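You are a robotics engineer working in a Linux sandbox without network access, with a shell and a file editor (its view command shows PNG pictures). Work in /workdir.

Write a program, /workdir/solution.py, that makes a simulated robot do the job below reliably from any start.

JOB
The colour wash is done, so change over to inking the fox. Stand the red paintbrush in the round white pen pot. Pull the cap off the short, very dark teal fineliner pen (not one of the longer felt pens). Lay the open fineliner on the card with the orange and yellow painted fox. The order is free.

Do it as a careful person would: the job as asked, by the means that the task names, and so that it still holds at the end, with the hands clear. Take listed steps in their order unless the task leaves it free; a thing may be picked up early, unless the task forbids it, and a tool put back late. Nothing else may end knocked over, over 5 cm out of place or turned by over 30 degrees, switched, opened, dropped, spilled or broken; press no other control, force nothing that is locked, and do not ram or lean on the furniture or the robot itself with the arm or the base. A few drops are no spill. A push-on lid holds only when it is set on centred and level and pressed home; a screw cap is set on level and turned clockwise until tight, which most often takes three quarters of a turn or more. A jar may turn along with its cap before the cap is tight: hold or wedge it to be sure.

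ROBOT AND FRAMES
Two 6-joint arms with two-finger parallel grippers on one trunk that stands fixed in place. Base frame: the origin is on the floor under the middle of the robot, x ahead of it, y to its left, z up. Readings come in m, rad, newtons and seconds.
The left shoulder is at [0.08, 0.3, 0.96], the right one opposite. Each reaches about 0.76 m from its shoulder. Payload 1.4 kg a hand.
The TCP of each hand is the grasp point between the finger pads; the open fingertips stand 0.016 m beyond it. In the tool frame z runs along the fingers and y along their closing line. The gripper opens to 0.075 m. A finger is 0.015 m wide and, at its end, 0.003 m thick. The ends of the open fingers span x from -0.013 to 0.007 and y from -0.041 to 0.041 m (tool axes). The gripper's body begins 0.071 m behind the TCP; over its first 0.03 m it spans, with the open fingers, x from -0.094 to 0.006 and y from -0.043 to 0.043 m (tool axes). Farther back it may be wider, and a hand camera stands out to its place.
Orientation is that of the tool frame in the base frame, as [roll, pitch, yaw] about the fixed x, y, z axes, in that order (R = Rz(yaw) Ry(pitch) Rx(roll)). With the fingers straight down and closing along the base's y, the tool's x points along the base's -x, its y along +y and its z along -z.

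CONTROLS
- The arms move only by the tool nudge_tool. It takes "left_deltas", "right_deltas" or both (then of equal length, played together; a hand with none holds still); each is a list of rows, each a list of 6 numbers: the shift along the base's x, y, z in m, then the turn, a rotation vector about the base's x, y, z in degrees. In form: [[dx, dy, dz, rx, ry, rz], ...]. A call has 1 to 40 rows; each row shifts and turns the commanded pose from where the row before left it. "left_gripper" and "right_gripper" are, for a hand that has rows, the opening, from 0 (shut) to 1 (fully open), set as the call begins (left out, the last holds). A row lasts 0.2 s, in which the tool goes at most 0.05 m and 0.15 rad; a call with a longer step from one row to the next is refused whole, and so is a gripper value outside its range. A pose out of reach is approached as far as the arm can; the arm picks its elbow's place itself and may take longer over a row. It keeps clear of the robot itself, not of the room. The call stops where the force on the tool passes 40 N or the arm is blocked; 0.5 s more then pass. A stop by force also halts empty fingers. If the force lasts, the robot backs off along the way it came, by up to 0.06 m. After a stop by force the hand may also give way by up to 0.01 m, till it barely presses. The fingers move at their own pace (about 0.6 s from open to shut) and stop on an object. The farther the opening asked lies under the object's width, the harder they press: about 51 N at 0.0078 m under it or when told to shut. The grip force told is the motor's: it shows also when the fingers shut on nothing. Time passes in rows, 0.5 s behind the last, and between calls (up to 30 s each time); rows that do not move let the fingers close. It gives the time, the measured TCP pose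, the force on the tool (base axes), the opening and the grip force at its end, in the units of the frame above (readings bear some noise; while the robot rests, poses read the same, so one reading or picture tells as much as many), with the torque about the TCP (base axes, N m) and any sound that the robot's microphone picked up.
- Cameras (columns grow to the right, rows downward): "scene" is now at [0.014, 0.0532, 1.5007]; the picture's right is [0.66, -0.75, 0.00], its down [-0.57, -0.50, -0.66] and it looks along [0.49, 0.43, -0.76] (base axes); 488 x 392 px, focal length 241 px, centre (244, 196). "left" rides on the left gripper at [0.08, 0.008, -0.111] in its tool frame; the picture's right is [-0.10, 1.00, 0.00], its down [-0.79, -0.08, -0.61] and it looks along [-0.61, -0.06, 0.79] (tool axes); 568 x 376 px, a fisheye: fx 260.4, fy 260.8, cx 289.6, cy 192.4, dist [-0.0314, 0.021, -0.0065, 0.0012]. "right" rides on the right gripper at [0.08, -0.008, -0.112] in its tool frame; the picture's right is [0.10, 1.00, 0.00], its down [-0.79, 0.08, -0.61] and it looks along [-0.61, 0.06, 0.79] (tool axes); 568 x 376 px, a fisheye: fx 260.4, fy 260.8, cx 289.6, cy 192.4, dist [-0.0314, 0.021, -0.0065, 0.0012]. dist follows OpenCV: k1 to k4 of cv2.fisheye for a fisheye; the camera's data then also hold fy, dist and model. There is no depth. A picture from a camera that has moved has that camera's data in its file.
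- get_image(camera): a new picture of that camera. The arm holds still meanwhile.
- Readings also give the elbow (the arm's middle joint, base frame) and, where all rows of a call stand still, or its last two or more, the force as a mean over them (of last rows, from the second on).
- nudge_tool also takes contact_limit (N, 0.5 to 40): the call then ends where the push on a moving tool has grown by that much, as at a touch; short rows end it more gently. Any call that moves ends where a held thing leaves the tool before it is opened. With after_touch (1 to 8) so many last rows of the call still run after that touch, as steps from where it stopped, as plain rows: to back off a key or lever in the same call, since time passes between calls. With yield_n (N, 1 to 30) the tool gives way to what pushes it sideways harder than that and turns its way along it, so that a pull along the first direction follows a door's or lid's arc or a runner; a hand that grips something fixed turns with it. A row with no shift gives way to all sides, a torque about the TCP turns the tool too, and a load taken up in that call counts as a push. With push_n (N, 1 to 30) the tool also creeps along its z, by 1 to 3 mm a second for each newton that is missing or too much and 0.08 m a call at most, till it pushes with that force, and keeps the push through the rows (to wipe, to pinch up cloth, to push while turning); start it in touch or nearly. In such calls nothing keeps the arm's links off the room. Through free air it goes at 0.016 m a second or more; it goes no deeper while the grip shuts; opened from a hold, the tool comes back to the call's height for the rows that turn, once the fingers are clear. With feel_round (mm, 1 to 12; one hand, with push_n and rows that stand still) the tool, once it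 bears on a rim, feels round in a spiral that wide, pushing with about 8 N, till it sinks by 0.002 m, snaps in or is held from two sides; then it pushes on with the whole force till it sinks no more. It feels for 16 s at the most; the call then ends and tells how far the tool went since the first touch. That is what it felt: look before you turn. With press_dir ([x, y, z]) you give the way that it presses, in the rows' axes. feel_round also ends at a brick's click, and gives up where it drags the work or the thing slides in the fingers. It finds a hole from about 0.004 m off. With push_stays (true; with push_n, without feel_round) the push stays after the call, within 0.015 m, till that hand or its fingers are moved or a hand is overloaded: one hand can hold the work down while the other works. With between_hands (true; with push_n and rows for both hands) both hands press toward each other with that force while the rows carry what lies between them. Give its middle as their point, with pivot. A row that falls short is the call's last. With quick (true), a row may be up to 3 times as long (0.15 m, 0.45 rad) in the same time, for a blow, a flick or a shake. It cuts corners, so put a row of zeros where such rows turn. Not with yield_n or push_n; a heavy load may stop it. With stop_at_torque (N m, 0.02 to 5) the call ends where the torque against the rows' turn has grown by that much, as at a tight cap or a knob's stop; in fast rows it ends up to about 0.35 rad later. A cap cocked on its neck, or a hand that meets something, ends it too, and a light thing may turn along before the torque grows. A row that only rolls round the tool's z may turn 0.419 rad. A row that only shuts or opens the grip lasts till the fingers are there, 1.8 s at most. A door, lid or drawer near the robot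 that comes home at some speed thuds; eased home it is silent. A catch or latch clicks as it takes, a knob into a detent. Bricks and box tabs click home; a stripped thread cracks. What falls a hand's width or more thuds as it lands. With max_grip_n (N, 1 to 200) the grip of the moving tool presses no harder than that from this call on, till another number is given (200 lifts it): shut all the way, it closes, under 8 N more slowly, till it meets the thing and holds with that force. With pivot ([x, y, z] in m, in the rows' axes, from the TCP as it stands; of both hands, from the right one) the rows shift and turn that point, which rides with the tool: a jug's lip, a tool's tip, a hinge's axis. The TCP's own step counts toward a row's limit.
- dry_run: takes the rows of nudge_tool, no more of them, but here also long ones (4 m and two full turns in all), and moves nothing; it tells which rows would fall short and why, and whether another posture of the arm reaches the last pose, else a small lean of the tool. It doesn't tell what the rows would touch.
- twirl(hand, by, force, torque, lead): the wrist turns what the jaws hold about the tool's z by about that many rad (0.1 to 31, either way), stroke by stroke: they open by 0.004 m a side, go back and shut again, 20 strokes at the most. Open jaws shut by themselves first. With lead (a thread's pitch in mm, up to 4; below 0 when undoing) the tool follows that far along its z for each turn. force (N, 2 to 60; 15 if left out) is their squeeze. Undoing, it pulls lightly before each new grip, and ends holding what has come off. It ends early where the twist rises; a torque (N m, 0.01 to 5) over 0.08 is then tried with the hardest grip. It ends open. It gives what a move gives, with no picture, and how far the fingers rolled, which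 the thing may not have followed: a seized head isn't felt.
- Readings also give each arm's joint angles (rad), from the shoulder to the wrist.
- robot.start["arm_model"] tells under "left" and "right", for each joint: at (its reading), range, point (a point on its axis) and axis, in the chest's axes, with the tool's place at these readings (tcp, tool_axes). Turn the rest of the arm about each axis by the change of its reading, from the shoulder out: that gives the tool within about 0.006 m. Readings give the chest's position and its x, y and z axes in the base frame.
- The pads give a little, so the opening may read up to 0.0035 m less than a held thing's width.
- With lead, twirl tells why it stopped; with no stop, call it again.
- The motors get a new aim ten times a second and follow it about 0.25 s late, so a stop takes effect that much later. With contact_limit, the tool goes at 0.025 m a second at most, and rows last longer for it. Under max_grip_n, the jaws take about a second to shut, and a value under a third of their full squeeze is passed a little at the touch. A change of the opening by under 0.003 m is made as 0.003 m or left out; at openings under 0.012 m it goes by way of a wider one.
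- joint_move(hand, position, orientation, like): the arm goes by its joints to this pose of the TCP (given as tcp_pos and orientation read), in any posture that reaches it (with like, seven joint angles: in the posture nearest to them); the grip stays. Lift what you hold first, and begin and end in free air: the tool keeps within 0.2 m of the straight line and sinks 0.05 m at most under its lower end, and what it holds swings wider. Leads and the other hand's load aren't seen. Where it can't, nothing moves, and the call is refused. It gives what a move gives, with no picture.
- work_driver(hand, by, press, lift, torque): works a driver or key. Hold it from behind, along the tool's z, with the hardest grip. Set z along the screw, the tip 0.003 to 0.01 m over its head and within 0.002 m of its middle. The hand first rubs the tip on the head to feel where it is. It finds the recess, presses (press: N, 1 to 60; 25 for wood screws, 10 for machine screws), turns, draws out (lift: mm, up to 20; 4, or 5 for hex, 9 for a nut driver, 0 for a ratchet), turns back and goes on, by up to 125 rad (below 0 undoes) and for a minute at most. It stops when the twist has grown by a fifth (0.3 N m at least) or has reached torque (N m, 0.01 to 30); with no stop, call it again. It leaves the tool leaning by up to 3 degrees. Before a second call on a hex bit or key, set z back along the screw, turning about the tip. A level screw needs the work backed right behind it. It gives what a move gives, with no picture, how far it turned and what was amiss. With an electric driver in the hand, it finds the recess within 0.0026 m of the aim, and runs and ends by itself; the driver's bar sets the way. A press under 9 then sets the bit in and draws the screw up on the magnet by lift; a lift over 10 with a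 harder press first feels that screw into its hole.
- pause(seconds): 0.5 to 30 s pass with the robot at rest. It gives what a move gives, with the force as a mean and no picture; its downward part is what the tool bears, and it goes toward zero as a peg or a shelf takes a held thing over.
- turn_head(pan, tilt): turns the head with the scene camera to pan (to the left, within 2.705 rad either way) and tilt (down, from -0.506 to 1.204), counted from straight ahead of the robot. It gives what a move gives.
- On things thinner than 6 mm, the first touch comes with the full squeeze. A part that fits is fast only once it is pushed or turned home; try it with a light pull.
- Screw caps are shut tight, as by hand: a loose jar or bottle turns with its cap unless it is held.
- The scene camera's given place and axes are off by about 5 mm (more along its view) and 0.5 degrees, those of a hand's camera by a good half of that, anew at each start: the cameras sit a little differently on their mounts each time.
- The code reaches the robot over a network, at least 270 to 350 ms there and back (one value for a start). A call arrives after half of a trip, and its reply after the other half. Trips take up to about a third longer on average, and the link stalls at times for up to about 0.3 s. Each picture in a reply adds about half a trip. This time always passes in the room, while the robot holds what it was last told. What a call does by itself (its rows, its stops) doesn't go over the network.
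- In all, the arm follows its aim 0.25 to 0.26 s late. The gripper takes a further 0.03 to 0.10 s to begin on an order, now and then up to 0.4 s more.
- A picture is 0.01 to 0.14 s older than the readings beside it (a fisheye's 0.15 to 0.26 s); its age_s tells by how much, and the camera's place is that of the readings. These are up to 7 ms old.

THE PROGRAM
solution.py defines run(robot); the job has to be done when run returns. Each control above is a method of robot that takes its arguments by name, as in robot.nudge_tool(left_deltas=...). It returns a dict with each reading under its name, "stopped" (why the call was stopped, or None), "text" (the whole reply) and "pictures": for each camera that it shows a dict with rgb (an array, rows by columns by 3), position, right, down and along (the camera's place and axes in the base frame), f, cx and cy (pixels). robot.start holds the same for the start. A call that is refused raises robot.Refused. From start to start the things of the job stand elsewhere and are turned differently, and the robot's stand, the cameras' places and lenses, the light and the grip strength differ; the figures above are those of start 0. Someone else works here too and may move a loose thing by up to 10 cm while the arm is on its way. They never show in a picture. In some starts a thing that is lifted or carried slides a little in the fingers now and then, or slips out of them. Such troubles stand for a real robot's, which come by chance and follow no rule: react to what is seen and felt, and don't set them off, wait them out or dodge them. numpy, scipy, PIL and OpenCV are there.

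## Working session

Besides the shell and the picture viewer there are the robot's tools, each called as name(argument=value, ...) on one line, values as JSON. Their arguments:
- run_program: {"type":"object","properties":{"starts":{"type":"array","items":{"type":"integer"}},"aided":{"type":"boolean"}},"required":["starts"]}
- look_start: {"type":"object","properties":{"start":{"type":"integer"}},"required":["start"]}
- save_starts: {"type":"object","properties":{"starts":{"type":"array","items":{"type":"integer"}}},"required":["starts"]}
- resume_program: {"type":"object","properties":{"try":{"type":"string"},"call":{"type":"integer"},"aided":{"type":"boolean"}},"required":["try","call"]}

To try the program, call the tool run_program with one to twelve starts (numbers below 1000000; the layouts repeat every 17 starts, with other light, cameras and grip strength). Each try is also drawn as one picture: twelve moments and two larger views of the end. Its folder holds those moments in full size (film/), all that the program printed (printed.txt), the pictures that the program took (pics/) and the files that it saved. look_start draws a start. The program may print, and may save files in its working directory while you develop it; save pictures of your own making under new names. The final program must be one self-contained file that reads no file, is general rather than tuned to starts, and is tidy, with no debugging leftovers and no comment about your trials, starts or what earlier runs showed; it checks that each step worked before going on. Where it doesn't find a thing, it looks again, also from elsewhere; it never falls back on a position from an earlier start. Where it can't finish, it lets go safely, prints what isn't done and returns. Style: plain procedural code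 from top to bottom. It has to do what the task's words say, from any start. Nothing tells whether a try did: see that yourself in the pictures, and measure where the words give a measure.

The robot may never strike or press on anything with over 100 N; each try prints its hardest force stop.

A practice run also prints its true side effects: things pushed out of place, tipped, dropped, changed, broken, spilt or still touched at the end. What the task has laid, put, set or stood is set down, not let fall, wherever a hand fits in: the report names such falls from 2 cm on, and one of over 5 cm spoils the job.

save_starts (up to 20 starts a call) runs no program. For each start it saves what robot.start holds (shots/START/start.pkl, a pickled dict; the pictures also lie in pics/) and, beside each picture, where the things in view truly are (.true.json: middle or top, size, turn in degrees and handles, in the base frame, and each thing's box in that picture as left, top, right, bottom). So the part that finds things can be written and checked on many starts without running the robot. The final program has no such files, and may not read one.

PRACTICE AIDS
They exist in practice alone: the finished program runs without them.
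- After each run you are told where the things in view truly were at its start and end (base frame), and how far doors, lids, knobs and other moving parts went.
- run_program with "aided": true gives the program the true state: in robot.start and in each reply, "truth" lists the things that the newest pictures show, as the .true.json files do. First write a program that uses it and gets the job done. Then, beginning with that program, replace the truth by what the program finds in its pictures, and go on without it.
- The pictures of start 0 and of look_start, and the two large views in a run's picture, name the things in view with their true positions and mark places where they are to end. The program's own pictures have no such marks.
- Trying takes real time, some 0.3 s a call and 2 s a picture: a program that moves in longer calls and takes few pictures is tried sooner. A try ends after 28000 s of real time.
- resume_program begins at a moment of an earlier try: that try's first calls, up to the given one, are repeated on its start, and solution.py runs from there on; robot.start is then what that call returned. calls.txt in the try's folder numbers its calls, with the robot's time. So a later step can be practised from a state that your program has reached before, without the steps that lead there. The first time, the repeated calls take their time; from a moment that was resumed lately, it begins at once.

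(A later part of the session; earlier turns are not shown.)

run_program(starts=[10,27,8])

```text
start 10: the program ran to its end; ended at 138 s after 98 calls; force stops 0; side effects: none; picture: runs/003_start10/film.png
truly, at the start (base frame, m): red paintbrush middle [0.308, -0.17, 0.764], turned -90.0 degrees; pen pot middle [0.41, -0.039, 0.809], turned -16.0 degrees; fineliner middle [0.404, 0.12, 0.765], turned -90.0 degrees; painted fox card middle [0.68, 0.02, 0.76], turned -92.0 degrees; pencil middle [0.49, 0.33, 0.764], turned -87.0 degrees; fineliner cap middle [0.355, 0.121, 0.765], turned -90.0 degrees; blank card middle [0.585, -0.3, 0.76], turned -93.0 degrees; pencil sketch card middle [0.59, 0.378, 0.76], turned -86.0 degrees; clear ruler middle [0.612, 0.205, 0.761], turned -60.0 degrees; scarlet pen cap middle [0.646, 0.287, 0.764], turned -157.0 degrees; dark red pen cap middle [0.635, 0.212, 0.764], turned -146.0 degrees; salmon pen cap middle [0.677, 0.243, 0.764], turned -145.0 degrees; scarlet felt pen middle [0.673, 0.223, 0.764], turned -157.0 degrees; orange paint pan middle [0.715, -0.292, 0.766], turned -90.0 degrees; yellow paint pan middle [0.715, -0.33, 0.766], turned -50.0 degrees; dark red felt pen middle [0.673, 0.154, 0.764], turned -146.0 degrees
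truly, at the end (base frame, m): red paintbrush middle [0.308, -0.17, 0.764], turned -90.0 degrees; pen pot middle [0.41, -0.039, 0.809], turned -16.0 degrees; fineliner middle [0.404, 0.12, 0.765], turned -90.0 degrees; painted fox card middle [0.68, 0.02, 0.76], turned -92.0 degrees; fineliner cap middle [0.355, 0.121, 0.765], turned -90.0 degrees
truly, parts that move: spray button slides from 0 (shut) to 5 (open) mm: -0 at the start, -0 to -0 on the way, -0 at the end
right [0.3957, -0.2599, 0.7897] [-3.131, -0.002, 3.14] [3.8, -0.3, -2.2] None 0.0304 0.1
## 72 nudge_tool {'right_deltas': (6, [0.0, 0.0, -0.016, 0.0, 0.0, 0.0])} stopped None
   right [0.4034, -0.2593, 0.7855] [-3.135, 0.028, 3.14] [0.5, 0.3, 2.3] [0.63, 0.07, 1.75] 0.0304 0.0
## 73 nudge_tool {'right_deltas': (4, [0.0, 0.0, -0.003, 0.0, 0.0, 0.0])} stopped None
   right [0.4024, -0.2592, 0.7817] [-3.133, 0.024, 3.14] [0.4, -0.8, 1.1] [0.39, -0.01, 1.47] 0.0304 0.1
## 74 nudge_tool {'right_deltas': (4, [0.0, 0.0, -0.003, 0.0, 0.0, 0.0])} stopped None
   right [0.4027, -0.259, 0.7794] [-3.135, 0.026, 3.14] [-0.7, 0.1, 1.7] [0.31, -0.06, 1.83] 0.0304 0.0
## 75 nudge_tool {'right_deltas': (4, [0.0, 0.0, -0.003, 0.0, 0.0, 0.0])} stopped None
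   right [0.4026, -0.2595, 0.7755] [-3.135, 0.026, 3.14] [0.5, -0.9, 0.7] [0.26, -0.13, 1.95] 0.0304 0.0
## 76 nudge_tool {'right_deltas': (4, [0.0, 0.0, -0.003, 0.0, 0.0, 0.0])} stopped None
   right [0.403, -0.2592, 0.7751] [-3.135, 0.026, 3.14] [-0.5, -0.6, 4.0] [-0.34, -0.01, 3.8] 0.0304 0.1
## 77 nudge_tool {'right_deltas': (4, [0.0, 0.0, -0.003, 0.0, 0.0, 0.0])} stopped None
   right [0.403, -0.259, 0.7749] [-3.135, 0.028, 3.14] [0.2, -0.1, 5.1] [0.45, -0.17, 5.73] 0.0304 0.0
## 79 nudge_tool {'right_deltas': (8, [0.0, 0.0, 0.16, 0.0, 0.0, 0.0])} stopped None
   right [0.399, -0.2599, 0.92] [-3.131, -0.002, 3.14] [-0.7, -0.3, -2.7] None 0.0304 0.1
## 80 nudge_tool {'right_deltas': (3, [0, 0, 0, 0, 0, 0]), 'right_gripper': 0.0} stopped None
   right [0.3992, -0.2598, 0.92] [-3.131, 0.0, 3.14] [0.3, 0.9, -1.1] [0.71, -0.15, -1.84] 0.0 36.3
## 82 nudge_tool {'right_deltas': (3, [0, 0, 0, 0, 0, 0]), 'right_gripper': 0.13333333333333333} stopped None
   right [0.3993, -0.2598, 0.9202] [-3.131, 0.0, 3.14] [0.5, 1.2, -1.3] [0.48, -0.18, -1.42] 0.01 0.1
## 84 nudge_tool {'right_deltas': (3, [0, 0, 0, 0, 0, 0]), 'right_gripper': 0.26666666666666666} stopped None
   right [0.3994, -0.2597, 0.9203] [-3.131, 0.0, 3.14] [1.0, -0.6, -1.6] [0.52, 0.05, -1.71] 0.02 0.0
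   goto 86 left [0.4  0.08 1.  ] err mm [ 1.4  2.2 -4.8] deg [0.8 0.5 0.4]
   goto 86 right [ 0.4  -0.08  1.  ] err mm [ 0.8 -3.8  2.6] deg [-0.7 -0.4 -1. ]
   goto 90 left [0.4  0.12 0.95] err mm [-1.2 -3.   6.5] deg [-1.5 -0.7 -0.3]
   goto 90 right [ 0.4  -0.02  1.03] err mm [1.2 1.4 7.9] deg [ 1.  -0.8 -0.6]
   goto 94 left [0.4  0.1  1.15] err mm [ 2.2 -1.4 -3.1] deg [ 0.7 -0.1 -0.4]
   goto 94 right [ 0.4  -0.1   1.15] err mm [-2.6  4.4 -4. ] deg [0.3 1.1 0.7]

start 27: the program ran to its end; ended at 138 s after 98 calls; force stops 0; side effects: none; picture: runs/003_start27/film.png
truly, at the start (base frame, m): red paintbrush middle [0.308, -0.17, 0.764], turned -90.0 degrees; pen pot middle [0.41, -0.039, 0.809], turned -16.0 degrees; fineliner middle [0.404, 0.12, 0.765], turned -90.0 degrees; painted fox card middle [0.68, 0.02, 0.76], turned -92.0 degrees; pencil middle [0.49, 0.33, 0.764], turned -87.0 degrees; fineliner cap middle [0.355, 0.121, 0.765], turned -90.0 degrees; blank card middle [0.585, -0.3, 0.76], turned -93.0 degrees; pencil sketch card middle [0.59, 0.378, 0.76], turned -86.0 degrees; clear ruler middle [0.612, 0.205, 0.761], turned -60.0 degrees; scarlet pen cap middle [0.646, 0.287, 0.764], turned -157.0 degrees; dark red pen cap middle [0.635, 0.212, 0.764], turned -146.0 degrees; salmon pen cap middle [0.677, 0.243, 0.764], turned -145.0 degrees; scarlet felt pen middle [0.673, 0.223, 0.764], turned -157.0 degrees; orange paint pan middle [0.715, -0.292, 0.766], turned -90.0 degrees; yellow paint pan middle [0.715, -0.33, 0.766], turned -50.0 degrees; dark red felt pen middle [0.673, 0.154, 0.764], turned -146.0 degrees
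truly, at the end (base frame, m): red paintbrush middle [0.308, -0.17, 0.764], turned -90.0 degrees; pen pot middle [0.41, -0.039, 0.809], turned -16.0 degrees; fineliner middle [0.404, 0.12, 0.765], turned -90.0 degrees; painted fox card middle [0.68, 0.02, 0.76], turned -92.0 degrees
truly, parts that move: spray button slides from 0 (shut) to 5 (open) mm: -0 at the start, -0 to -0 on the way, -0 at the end
 0.019, -3.142] [0.2, -0.5, -3.8] None 0.0304 0.0
## 72 nudge_tool {'right_deltas': (6, [0.0, 0.0, -0.016, 0.0, 0.0, 0.0])} stopped None
   right [0.4066, -0.259, 0.7856] [-3.135, 0.053, 3.141] [1.0, 0.6, 1.4] [-0.46, -0.06, 2.13] 0.0304 0.0
## 73 nudge_tool {'right_deltas': (4, [0.0, 0.0, -0.003, 0.0, 0.0, 0.0])} stopped None
   right [0.4053, -0.2589, 0.7818] [-3.135, 0.047, -3.142] [-1.2, -0.1, 1.9] [-1.01, -0.13, 2.11] 0.0304 0.0
## 74 nudge_tool {'right_deltas': (4, [0.0, 0.0, -0.003, 0.0, 0.0, 0.0])} stopped None
   right [0.4058, -0.259, 0.7788] [-3.135, 0.049, -3.142] [1.2, 0.0, 1.2] [-0.23, -0.15, 1.7] 0.0304 0.1
## 75 nudge_tool {'right_deltas': (4, [0.0, 0.0, -0.003, 0.0, 0.0, 0.0])} stopped None
   right [0.4062, -0.2589, 0.7763] [-3.135, 0.049, -3.142] [-0.3, -0.6, 1.4] [-0.01, 0.05, 1.81] 0.0304 0.0
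## 76 nudge_tool {'right_deltas': (4, [0.0, 0.0, -0.003, 0.0, 0.0, 0.0])} stopped None
   right [0.4062, -0.2587, 0.7753] [-3.135, 0.049, -3.142] [-0.5, -0.2, 4.6] [-0.52, -0.38, 3.93] 0.0303 0.1
## 77 nudge_tool {'right_deltas': (4, [0.0, 0.0, -0.003, 0.0, 0.0, 0.0])} stopped None
   right [0.4063, -0.2587, 0.775] [-3.135, 0.049, -3.142] [-1.6, -1.1, 4.9] [-1.67, -0.67, 5.47] 0.0303 0.0
## 79 nudge_tool {'right_deltas': (8, [0.0, 0.0, 0.16, 0.0, 0.0, 0.0])} stopped None
   right [0.3998, -0.2589, 0.9194] [-3.131, 0.021, 3.14] [-4.3, -0.4, -3.4] None 0.0304 0.3
## 80 nudge_tool {'right_deltas': (3, [0, 0, 0, 0, 0, 0]), 'right_gripper': 0.0} stopped None
   right [0.4005, -0.2583, 0.92] [-3.131, 0.022, 3.141] [0.8, -1.4, -1.3] [1.17, -0.3, -1.41] 0.0 35.9
## 82 nudge_tool {'right_deltas': (3, [0, 0, 0, 0, 0, 0]), 'right_gripper': 0.13333333333333333} stopped None
   right [0.4007, -0.2581, 0.922] [-3.131, 0.022, 3.141] [-1.7, -0.5, -0.9] [-1.31, -0.36, -1.76] 0.01 0.0
## 84 nudge_tool {'right_deltas': (3, [0, 0, 0, 0, 0, 0]), 'right_gripper': 0.26666666666666666} stopped None
   right [0.4011, -0.258, 0.9222] [-3.131, 0.026, 3.141] [-0.6, -0.2, -2.3] [-0.1, -0.57, -1.16] 0.02 0.0
   goto 86 left [0.4  0.08 1.  ] err mm [ 0.4  2.3 -3.4] deg [0.7 0.1 0.1]
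   goto 86 right [ 0.4  -0.08  1.  ] err mm [ 3.6 -3.6 -1.9] deg [-0.7 -0.2 -0.7]
   goto 90 left [0.4  0.12 0.95] err mm [-2.  -1.7  4.6] deg [-1.  -0.3  0.2]
   goto 90 right [ 0.4  -0.02  1.03] err mm [-1.   1.9  8.4] deg [ 1.1 -0.6 -0.6]
   goto 94 left [0.4  0.1  1.15] err mm [ 3.7 -2.8 -3.3] deg [ 0.4 -0.2 -0.1]
   goto 94 right [ 0.4  -0.1   1.15] err mm [ 0.1  4.1 -2.2] deg [-0.   0.8  0.6]

start 8: the program ran to its end; ended at 139 s after 98 calls; force stops 0; side effects: none; picture: runs/003_start8/film.png
truly, at the start (base frame, m): red paintbrush middle [0.308, -0.17, 0.764], turned -90.0 degrees; pen pot middle [0.41, -0.022, 0.809], turned 8.0 degrees; fineliner middle [0.404, 0.12, 0.765], turned -90.0 degrees; painted fox card middle [0.68, 0.02, 0.76], turned -92.0 degrees; pencil middle [0.49, 0.33, 0.764], turned -87.0 degrees; fineliner cap middle [0.355, 0.121, 0.765], turned -90.0 degrees; blank card middle [0.585, -0.3, 0.76], turned -93.0 degrees; pencil sketch card middle [0.59, 0.378, 0.76], turned -86.0 degrees; clear ruler middle [0.612, 0.205, 0.761], turned -60.0 degrees; scarlet pen cap middle [0.646, 0.287, 0.764], turned -157.0 degrees; dark red pen cap middle [0.635, 0.212, 0.764], turned -146.0 degrees; salmon pen cap middle [0.677, 0.243, 0.764], turned -145.0 degrees; scarlet felt pen middle [0.673, 0.223, 0.764], turned -157.0 degrees; orange paint pan middle [0.715, -0.292, 0.766], turned -90.0 degrees; yellow paint pan middle [0.715, -0.33, 0.766], turned -50.0 degrees; dark red felt pen middle [0.673, 0.154, 0.764], turned -146.0 degrees
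truly, at the end (base frame, m): red paintbrush middle [0.308, -0.17, 0.764], turned -90.0 degrees; pen pot middle [0.41, -0.022, 0.809], turned 8.0 degrees; fineliner middle [0.404, 0.12, 0.765], turned -90.0 degrees; painted fox card middle [0.68, 0.02, 0.76], turned -92.0 degrees
truly, parts that move: spray button slides from 0 (shut) to 5 (open) mm: -0 at the start, -0 to -0 on the way, -0 at the end
133, 0.009, -3.138] [0.0, 0.2, -3.0] None 0.0304 0.1
## 72 nudge_tool {'right_deltas': (6, [0.0, 0.0, -0.016, 0.0, 0.0, 0.0])} stopped None
   right [0.4032, -0.259, 0.7852] [-3.137, 0.036, -3.136] [0.0, 0.1, 1.3] [-0.18, -0.23, 2.06] 0.0304 0.0
## 73 nudge_tool {'right_deltas': (4, [0.0, 0.0, -0.003, 0.0, 0.0, 0.0])} stopped None
   right [0.4029, -0.2589, 0.782] [-3.137, 0.035, -3.138] [0.5, 0.4, 1.9] [-0.05, -0.1, 1.96] 0.0304 0.0
## 74 nudge_tool {'right_deltas': (4, [0.0, 0.0, -0.003, 0.0, 0.0, 0.0])} stopped None
   right [0.4023, -0.2591, 0.7783] [-3.137, 0.033, -3.138] [-0.9, -0.3, 0.3] [-1.17, 0.14, 1.53] 0.0304 0.1
## 75 nudge_tool {'right_deltas': (4, [0.0, 0.0, -0.003, 0.0, 0.0, 0.0])} stopped None
   right [0.4032, -0.2589, 0.7758] [-3.136, 0.037, -3.138] [1.3, 0.8, 1.9] [0.17, -0.27, 2.5] 0.0304 0.1
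## 76 nudge_tool {'right_deltas': (4, [0.0, 0.0, -0.003, 0.0, 0.0, 0.0])} stopped None
   right [0.4033, -0.2591, 0.7756] [-3.136, 0.037, -3.138] [-0.3, 0.1, 3.8] [-0.32, -0.11, 4.21] 0.0304 0.1
## 77 nudge_tool {'right_deltas': (4, [0.0, 0.0, -0.003, 0.0, 0.0, 0.0])} stopped None
   right [0.4033, -0.2591, 0.7754] [-3.136, 0.037, -3.138] [-1.2, 0.6, 5.0] [-0.49, 0.33, 5.67] 0.0304 0.0
## 79 nudge_tool {'right_deltas': (8, [0.0, 0.0, 0.16, 0.0, 0.0, 0.0])} stopped None
   right [0.3991, -0.2601, 0.9197] [-3.133, 0.011, -3.136] [-0.3, -0.5, -2.5] None 0.0304 0.2
## 80 nudge_tool {'right_deltas': (3, [0, 0, 0, 0, 0, 0]), 'right_gripper': 0.0} stopped None
   right [0.3986, -0.2599, 0.9215] [-3.133, 0.009, -3.136] [-1.1, 0.3, -1.6] [-0.91, -0.29, -1.64] 0.0 35.6
## 82 nudge_tool {'right_deltas': (3, [0, 0, 0, 0, 0, 0]), 'right_gripper': 0.13333333333333333} stopped None
   right [0.3993, -0.26, 0.9214] [-3.133, 0.012, -3.136] [2.9, -0.6, -1.1] [2.99, 0.11, -0.52] 0.0099 0.2
## 84 nudge_tool {'right_deltas': (3, [0, 0, 0, 0, 0, 0]), 'right_gripper': 0.26666666666666666} stopped None
   right [0.3988, -0.2601, 0.9216] [-3.133, 0.011, -3.136] [-0.7, -0.2, -1.5] [-0.4, -0.24, -1.45] 0.02 0.0
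   goto 86 left [0.4  0.08 1.  ] err mm [ 1.3  0.4 -4.9] deg [0.7 0.1 0.1]
   goto 86 right [ 0.4  -0.08  1.  ] err mm [ 3.7 -2.4  0. ] deg [-0.7 -0.1 -0.7]
   goto 90 left [0.4  0.12 0.95] err mm [-1.6 -0.1  6.7] deg [-1.2 -0.5  0.3]
   goto 90 right [ 0.4  -0.02  1.03] err mm [0.8 1.3 9.7] deg [ 1.1 -0.9 -0.7]
   goto 94 left [0.4  0.1  1.15] err mm [ 2.4 -1.9 -3.5] deg [ 0.7 -0.1 -0.5]
   goto 94 right [ 0.4  -0.1   1.15] err mm [-3.7  3.9 -3.7] deg [0.2 1.  0.7]
```

```bash
cd /workdir; head -75 runs/003_start10/printed.txt | cut -c1-250 | sed -n '1,12p;27,56p'; ls runs/003_start10/pics | grep png | tr '\n' ' '; cat > dev/mont.py <<'E'
import sys,cv2,numpy as np,glob
def mont(files,out,cols=3,scale=1.0,crop=None,gamma=1.0):
    ims=[]
    for f in files:
        im=cv2.imread(f) if isinstance(f,str) else f
        if crop: im=im[crop[1]:crop[3],crop[0]:crop[2]]
        im=(255*(im/255.)**gamma).astype(np.uint8)
        im=cv2.resize(im,None,fx=scale,fy=scale,interpolation=cv2.INTER_CUBIC if scale>=1 else cv2.INTER_AREA)
        if isinstance(f,str): cv2.putText(im,f.replace('/pics','').replace('runs/','').replace('/workdir/','')[-32:-4],(3,14),0,0.5,(0,255,255),1)
        ims.append(im)
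    H=max(i.shape[0] for i in ims);W=max(i.shape[1] for i in ims)
    cols=min(cols,len(ims));rows=(len(ims)+cols-1)//cols
    M=np.zeros((H*rows,W*cols,3),np.uint8)
    for k,im in enumerate(ims): M[k//cols*H:k//cols*H+im.shape[0],k%cols*W:k%cols*W+im.shape[1]]=im
    cv2.imwrite(out,M)
if __name__=='__main__':
    import argparse
    a=argparse.ArgumentParser();a.add_argument('f',nargs='+');a.add_argument('-c',type=int,default=3);a.add_argument('-s',type=float,default=1);a.add_argument('-g',type=float,default=1);a.add_argument('-x');a.add_argument('-o',default='/workdir/tmp/a.png')
    a=a.parse_args();mont(a.f,a.o,a.c,a.s,[int(v) for v in a.x.split(',')] if a.x else None,a.g)
E
python3 dev/mont.py runs/003_start10/pics/0{87,88,89,91,92,93,96,97,98}*.png -g 0.6 -s 1.1
```

```text
   goto 2 left [0.4  0.3  0.93] err mm [-2.1  1.8 -6.7] deg [ 0.2  0.8 -0.1]
   goto 2 right [ 0.4  -0.34  0.93] err mm [-0.9  1.9 -2.7] deg [0.1 0.8 0.2]
   goto 5 left [0.35 0.18 0.93] err mm [3.2 0.  4.5] deg [-0.1 -0.   0. ]
   goto 5 right [ 0.35 -0.22  0.93] err mm [ 2.7 -4.9  2. ] deg [ 0.1 -0.3 -0.3]
   goto 8 left [0.35 0.18 0.93] err mm [-1.8 -1.1 -0.4] deg [-0.3  0.3  0.6]
   goto 8 right [ 0.35 -0.22  0.93] err mm [ 0.2  1.5 -2.4] deg [ 0.3  0.1 -0.7]
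   goto 11 left [0.35 0.25 0.93] err mm [ 0.4 -0.9  1.1] deg [ 0.6  0.7 -1. ]
   goto 11 right [ 0.35 -0.29  0.93] err mm [0.4 1.9 2. ] deg [-0.4  0.2  1.5]
   goto 14 left [0.35 0.18 0.93] err mm [1.7 0.1 1.2] deg [-0.9  0.3  0.6]
   goto 14 right [ 0.35 -0.22  0.93] err mm [-1.6 -0.2 -0.5] deg [ 0.8  0.3 -1.1]
   goto 17 left [0.35 0.18 0.93] err mm [-1.1  0.   0.7] deg [ 0.6 -1.1  0.2]
   goto 17 right [ 0.35 -0.22  0.93] err mm [-1.1 -1.   0.1] deg [-0.7 -0.6 -0. ]
## 42 nudge_tool {'left_deltas': (3, [0, 0, 0, 0, 0, 0]), 'left_gripper': 0.4} stopped None
   left [0.4005, 0.2191, 0.8155] [3.142, 0.025, -3.131] [-3.1, 0.1, 0.0] [-2.83, -0.43, 0.27] 0.0304 0.1
## 44 nudge_tool {'left_deltas': (14, [0.0, 0.0, -0.056, 0.0, 0.0, 0.0]), 'contact_limit': 3} stopped stopped in row 3 (left hand): the force on the tool changed by as much as was asked; the commanded pose now lies on the row's line, as far along as 
    ["stopped in row 3 (left hand): the force on the tool changed by as much as was asked; the commanded pose now lies on the row's line, as far along as the tool got"]
   left [0.4003, 0.2195, 0.8098] [3.138, 0.016, -3.131] [-1.3, -0.5, -0.7] None 0.0304 0.1
## 46 nudge_tool {'left_deltas': (4, [0.0, 0.0, 0.02, 0.0, 0.0, 0.0])} stopped None
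   left [0.3972, 0.2206, 0.8257] [3.136, 0.0, -3.138] [0.2, -0.3, -2.1] None 0.0304 0.1
## 47 nudge_tool {'left_deltas': (14, [0.0, 0.0, -0.056, 0.0, 0.0, 0.0]), 'contact_limit': 6} stopped None
   left [0.4035, 0.2193, 0.7807] [-3.14, 0.024, -3.138] [0.7, -0.6, 2.4] None 0.0304 0.0
## 49 nudge_tool {'left_deltas': (4, [0.0, 0.0, 0.02, 0.0, 0.0, 0.0])} stopped None
   left [0.3975, 0.2206, 0.7908] [3.136, -0.002, -3.138] [0.2, 0.8, -2.0] None 0.0304 0.1
## 50 nudge_tool {'left_deltas': (6, [0.0, 0.0, -0.016, 0.0, 0.0, 0.0])} stopped None
   left [0.4039, 0.2189, 0.7859] [-3.14, 0.027, -3.14] [-0.3, -0.5, 1.6] [-0.13, -0.38, 1.76] 0.0304 0.0
## 51 nudge_tool {'left_deltas': (4, [0.0, 0.0, -0.003, 0.0, 0.0, 0.0])} stopped None
   left [0.4035, 0.2191, 0.7814] [-3.142, 0.023, -3.14] [-0.4, -1.4, 1.8] [-0.37, -0.16, 1.95] 0.0304 0.0
## 52 nudge_tool {'left_deltas': (4, [0.0, 0.0, -0.003, 0.0, 0.0, 0.0])} stopped None
   left [0.4028, 0.2191, 0.7787] [3.141, 0.021, -3.138] [-1.0, -0.2, 2.0] [-1.5, 0.05, 1.73] 0.0304 0.1
## 53 nudge_tool {'left_deltas': (4, [0.0, 0.0, -0.003, 0.0, 0.0, 0.0])} stopped None
   left [0.4029, 0.2193, 0.7767] [3.141, 0.019, -3.138] [-1.5, -0.2, 2.0] [-1.59, -0.08, 1.47] 0.0304 0.0
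## 54 nudge_tool {'left_deltas': (4, [0.0, 0.0, -0.003, 0.0, 0.0, 0.0])} stopped None
   left [0.403, 0.2188, 0.776] [3.141, 0.021, -3.14] [-0.5, 0.2, 2.6] [-0.48, 0.26, 3.87] 0.0304 0.0
## 55 nudge_tool {'left_deltas': (4, [0.0, 0.0, -0.003, 0.0, 0.0, 0.0])} stopped None
   left [0.403, 0.2192, 0.7758] [3.141, 0.021, -3.138] [-1.1, 0.4, 4.5] [-0.58, 0.08, 5.61] 0.0302 0.1
## 57 nudge_tool {'left_deltas': (8, [0.0, 0.0, 0.16, 0.0, 0.0, 0.0])} stopped None
   left [0.3996, 0.2201, 0.9192] [3.138, -0.002, -3.14] [0.4, 1.2, -2.4] None 0.0304 0.1
## 58 nudge_tool {'left_deltas': (3, [0, 0, 0, 0, 0, 0]), 'left_gripper': 0.0} stopped None
   left [0.4002, 0.2203, 0.92] [3.138, 0.003, -3.14] [2.3, -1.5, -1.6] [1.62, -0.45, -1.12] 0.0 36.8
## 60 nudge_tool {'left_deltas': (3, [0, 0, 0, 0, 0, 0]), 'left_gripper': 0.13333333333333333} stopped None
   left [0.3995, 0.2198, 0.9209] [3.137, 0.0, -3.14] [-0.5, -0.2, -2.2] [-1.27, 0.33, -1.89] 0.01 0.0
## 62 nudge_tool {'left_deltas': (3, [0, 0, 0, 0, 0, 0]), 'left_gripper': 0.26666666666666666} stopped None
000_left.png 000_right.png 000_scene.png 003_left.png 004_right.png 007_left.png 008_right.png 010_left.png 011_right.png 014_left.png 015_right.png 017_left.png 018_right.png 021_left.png 022_right.png 025_left.png 026_right.png 028_left.png 029_right.png 032_left.png 033_right.png 036_left.png 037_right.png 039_left.png 040_right.png 042_left.png 044_right.png 046_left.png 047_right.png 048_scene.png 050_left.png 052_left.png 056_left.png 066_left.png 070_left.png 073_left.png 075_left.png 077_right.png 080_right.png 084_right.png 094_right.png 097_right.png 100_right.png 102_right.png 105_left.png 106_right.png 107_scene.png 110_left.png 111_right.png 112_scene.png 116_left.png 117_right.png 118_scene.png [ WARN:0@0.015] global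 loadsave.cpp:275 findDecoder imread_('runs/003_start10/pics/087*.png'): can't open/read file: check file path/integrity
Traceback (most recent call last):
  File "/workdir/dev/mont.py", line 19, in <module>
    a=a.parse_args();mont(a.f,a.o,a.c,a.s,[int(v) for v in a.x.split(',')] if a.x else None,a.g)
                     ~~~~^^^^^^^^^^^^^^^^^^^^^^^^^^^^^^^^^^^^^^^^^^^^^^^^^^^^^^^^^^^^^^^^^^^^^^^
  File "/workdir/dev/mont.py", line 7, in mont
    im=(255*(im/255.)**gamma).astype(np.uint8)
             ~~^~~~~
TypeError: unsupported operand type(s) for /: 'NoneType' and 'float'
```

View /workdir/tmp/a.png

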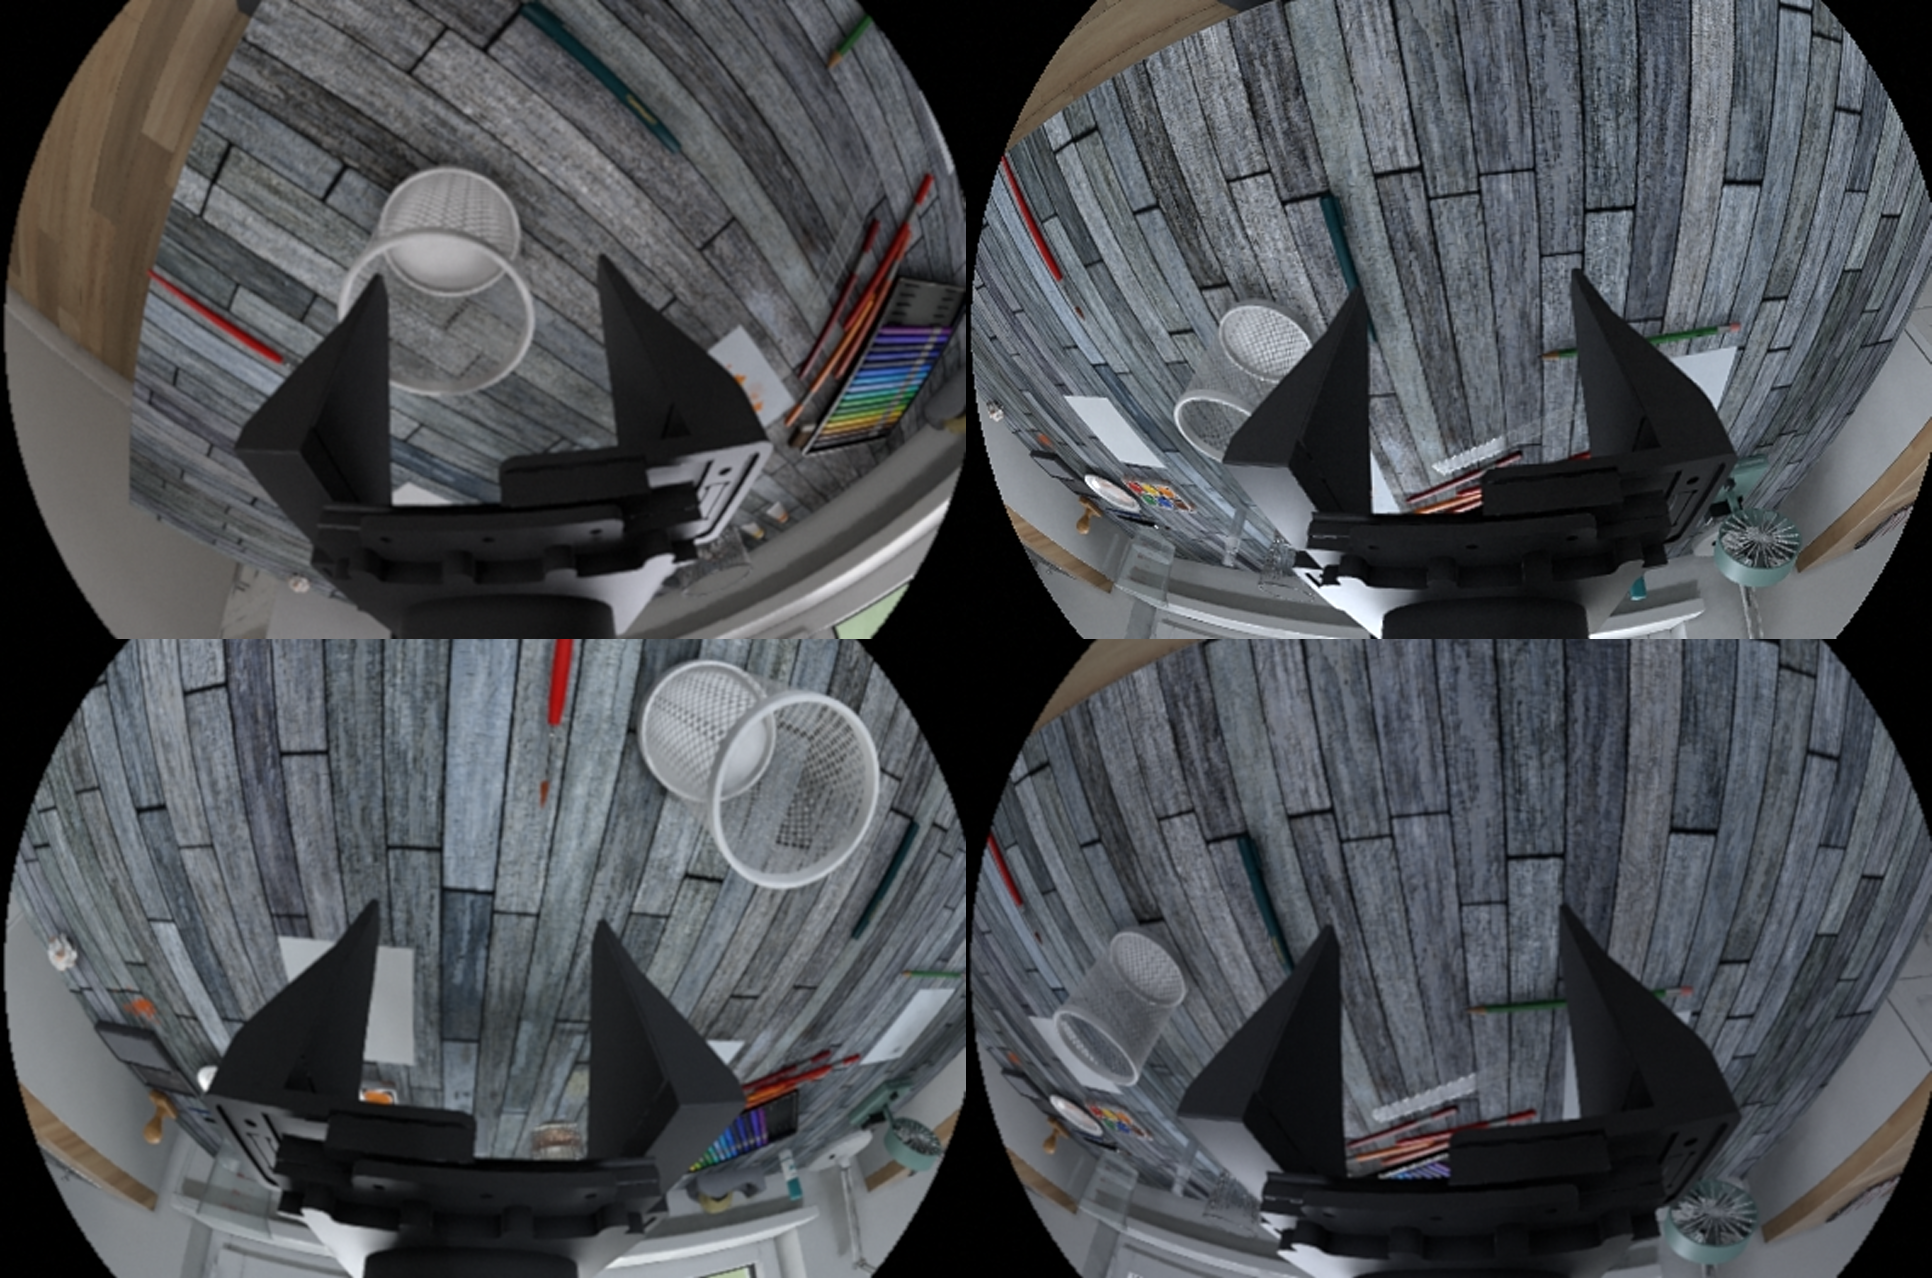

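```bash
cd /workdir; python3 dev/mont.py runs/003_start10/pics/{105,106,107,110,111,112,116,117,118}*.png -g 0.6 -s 1.05
```

```text
(no output)
```

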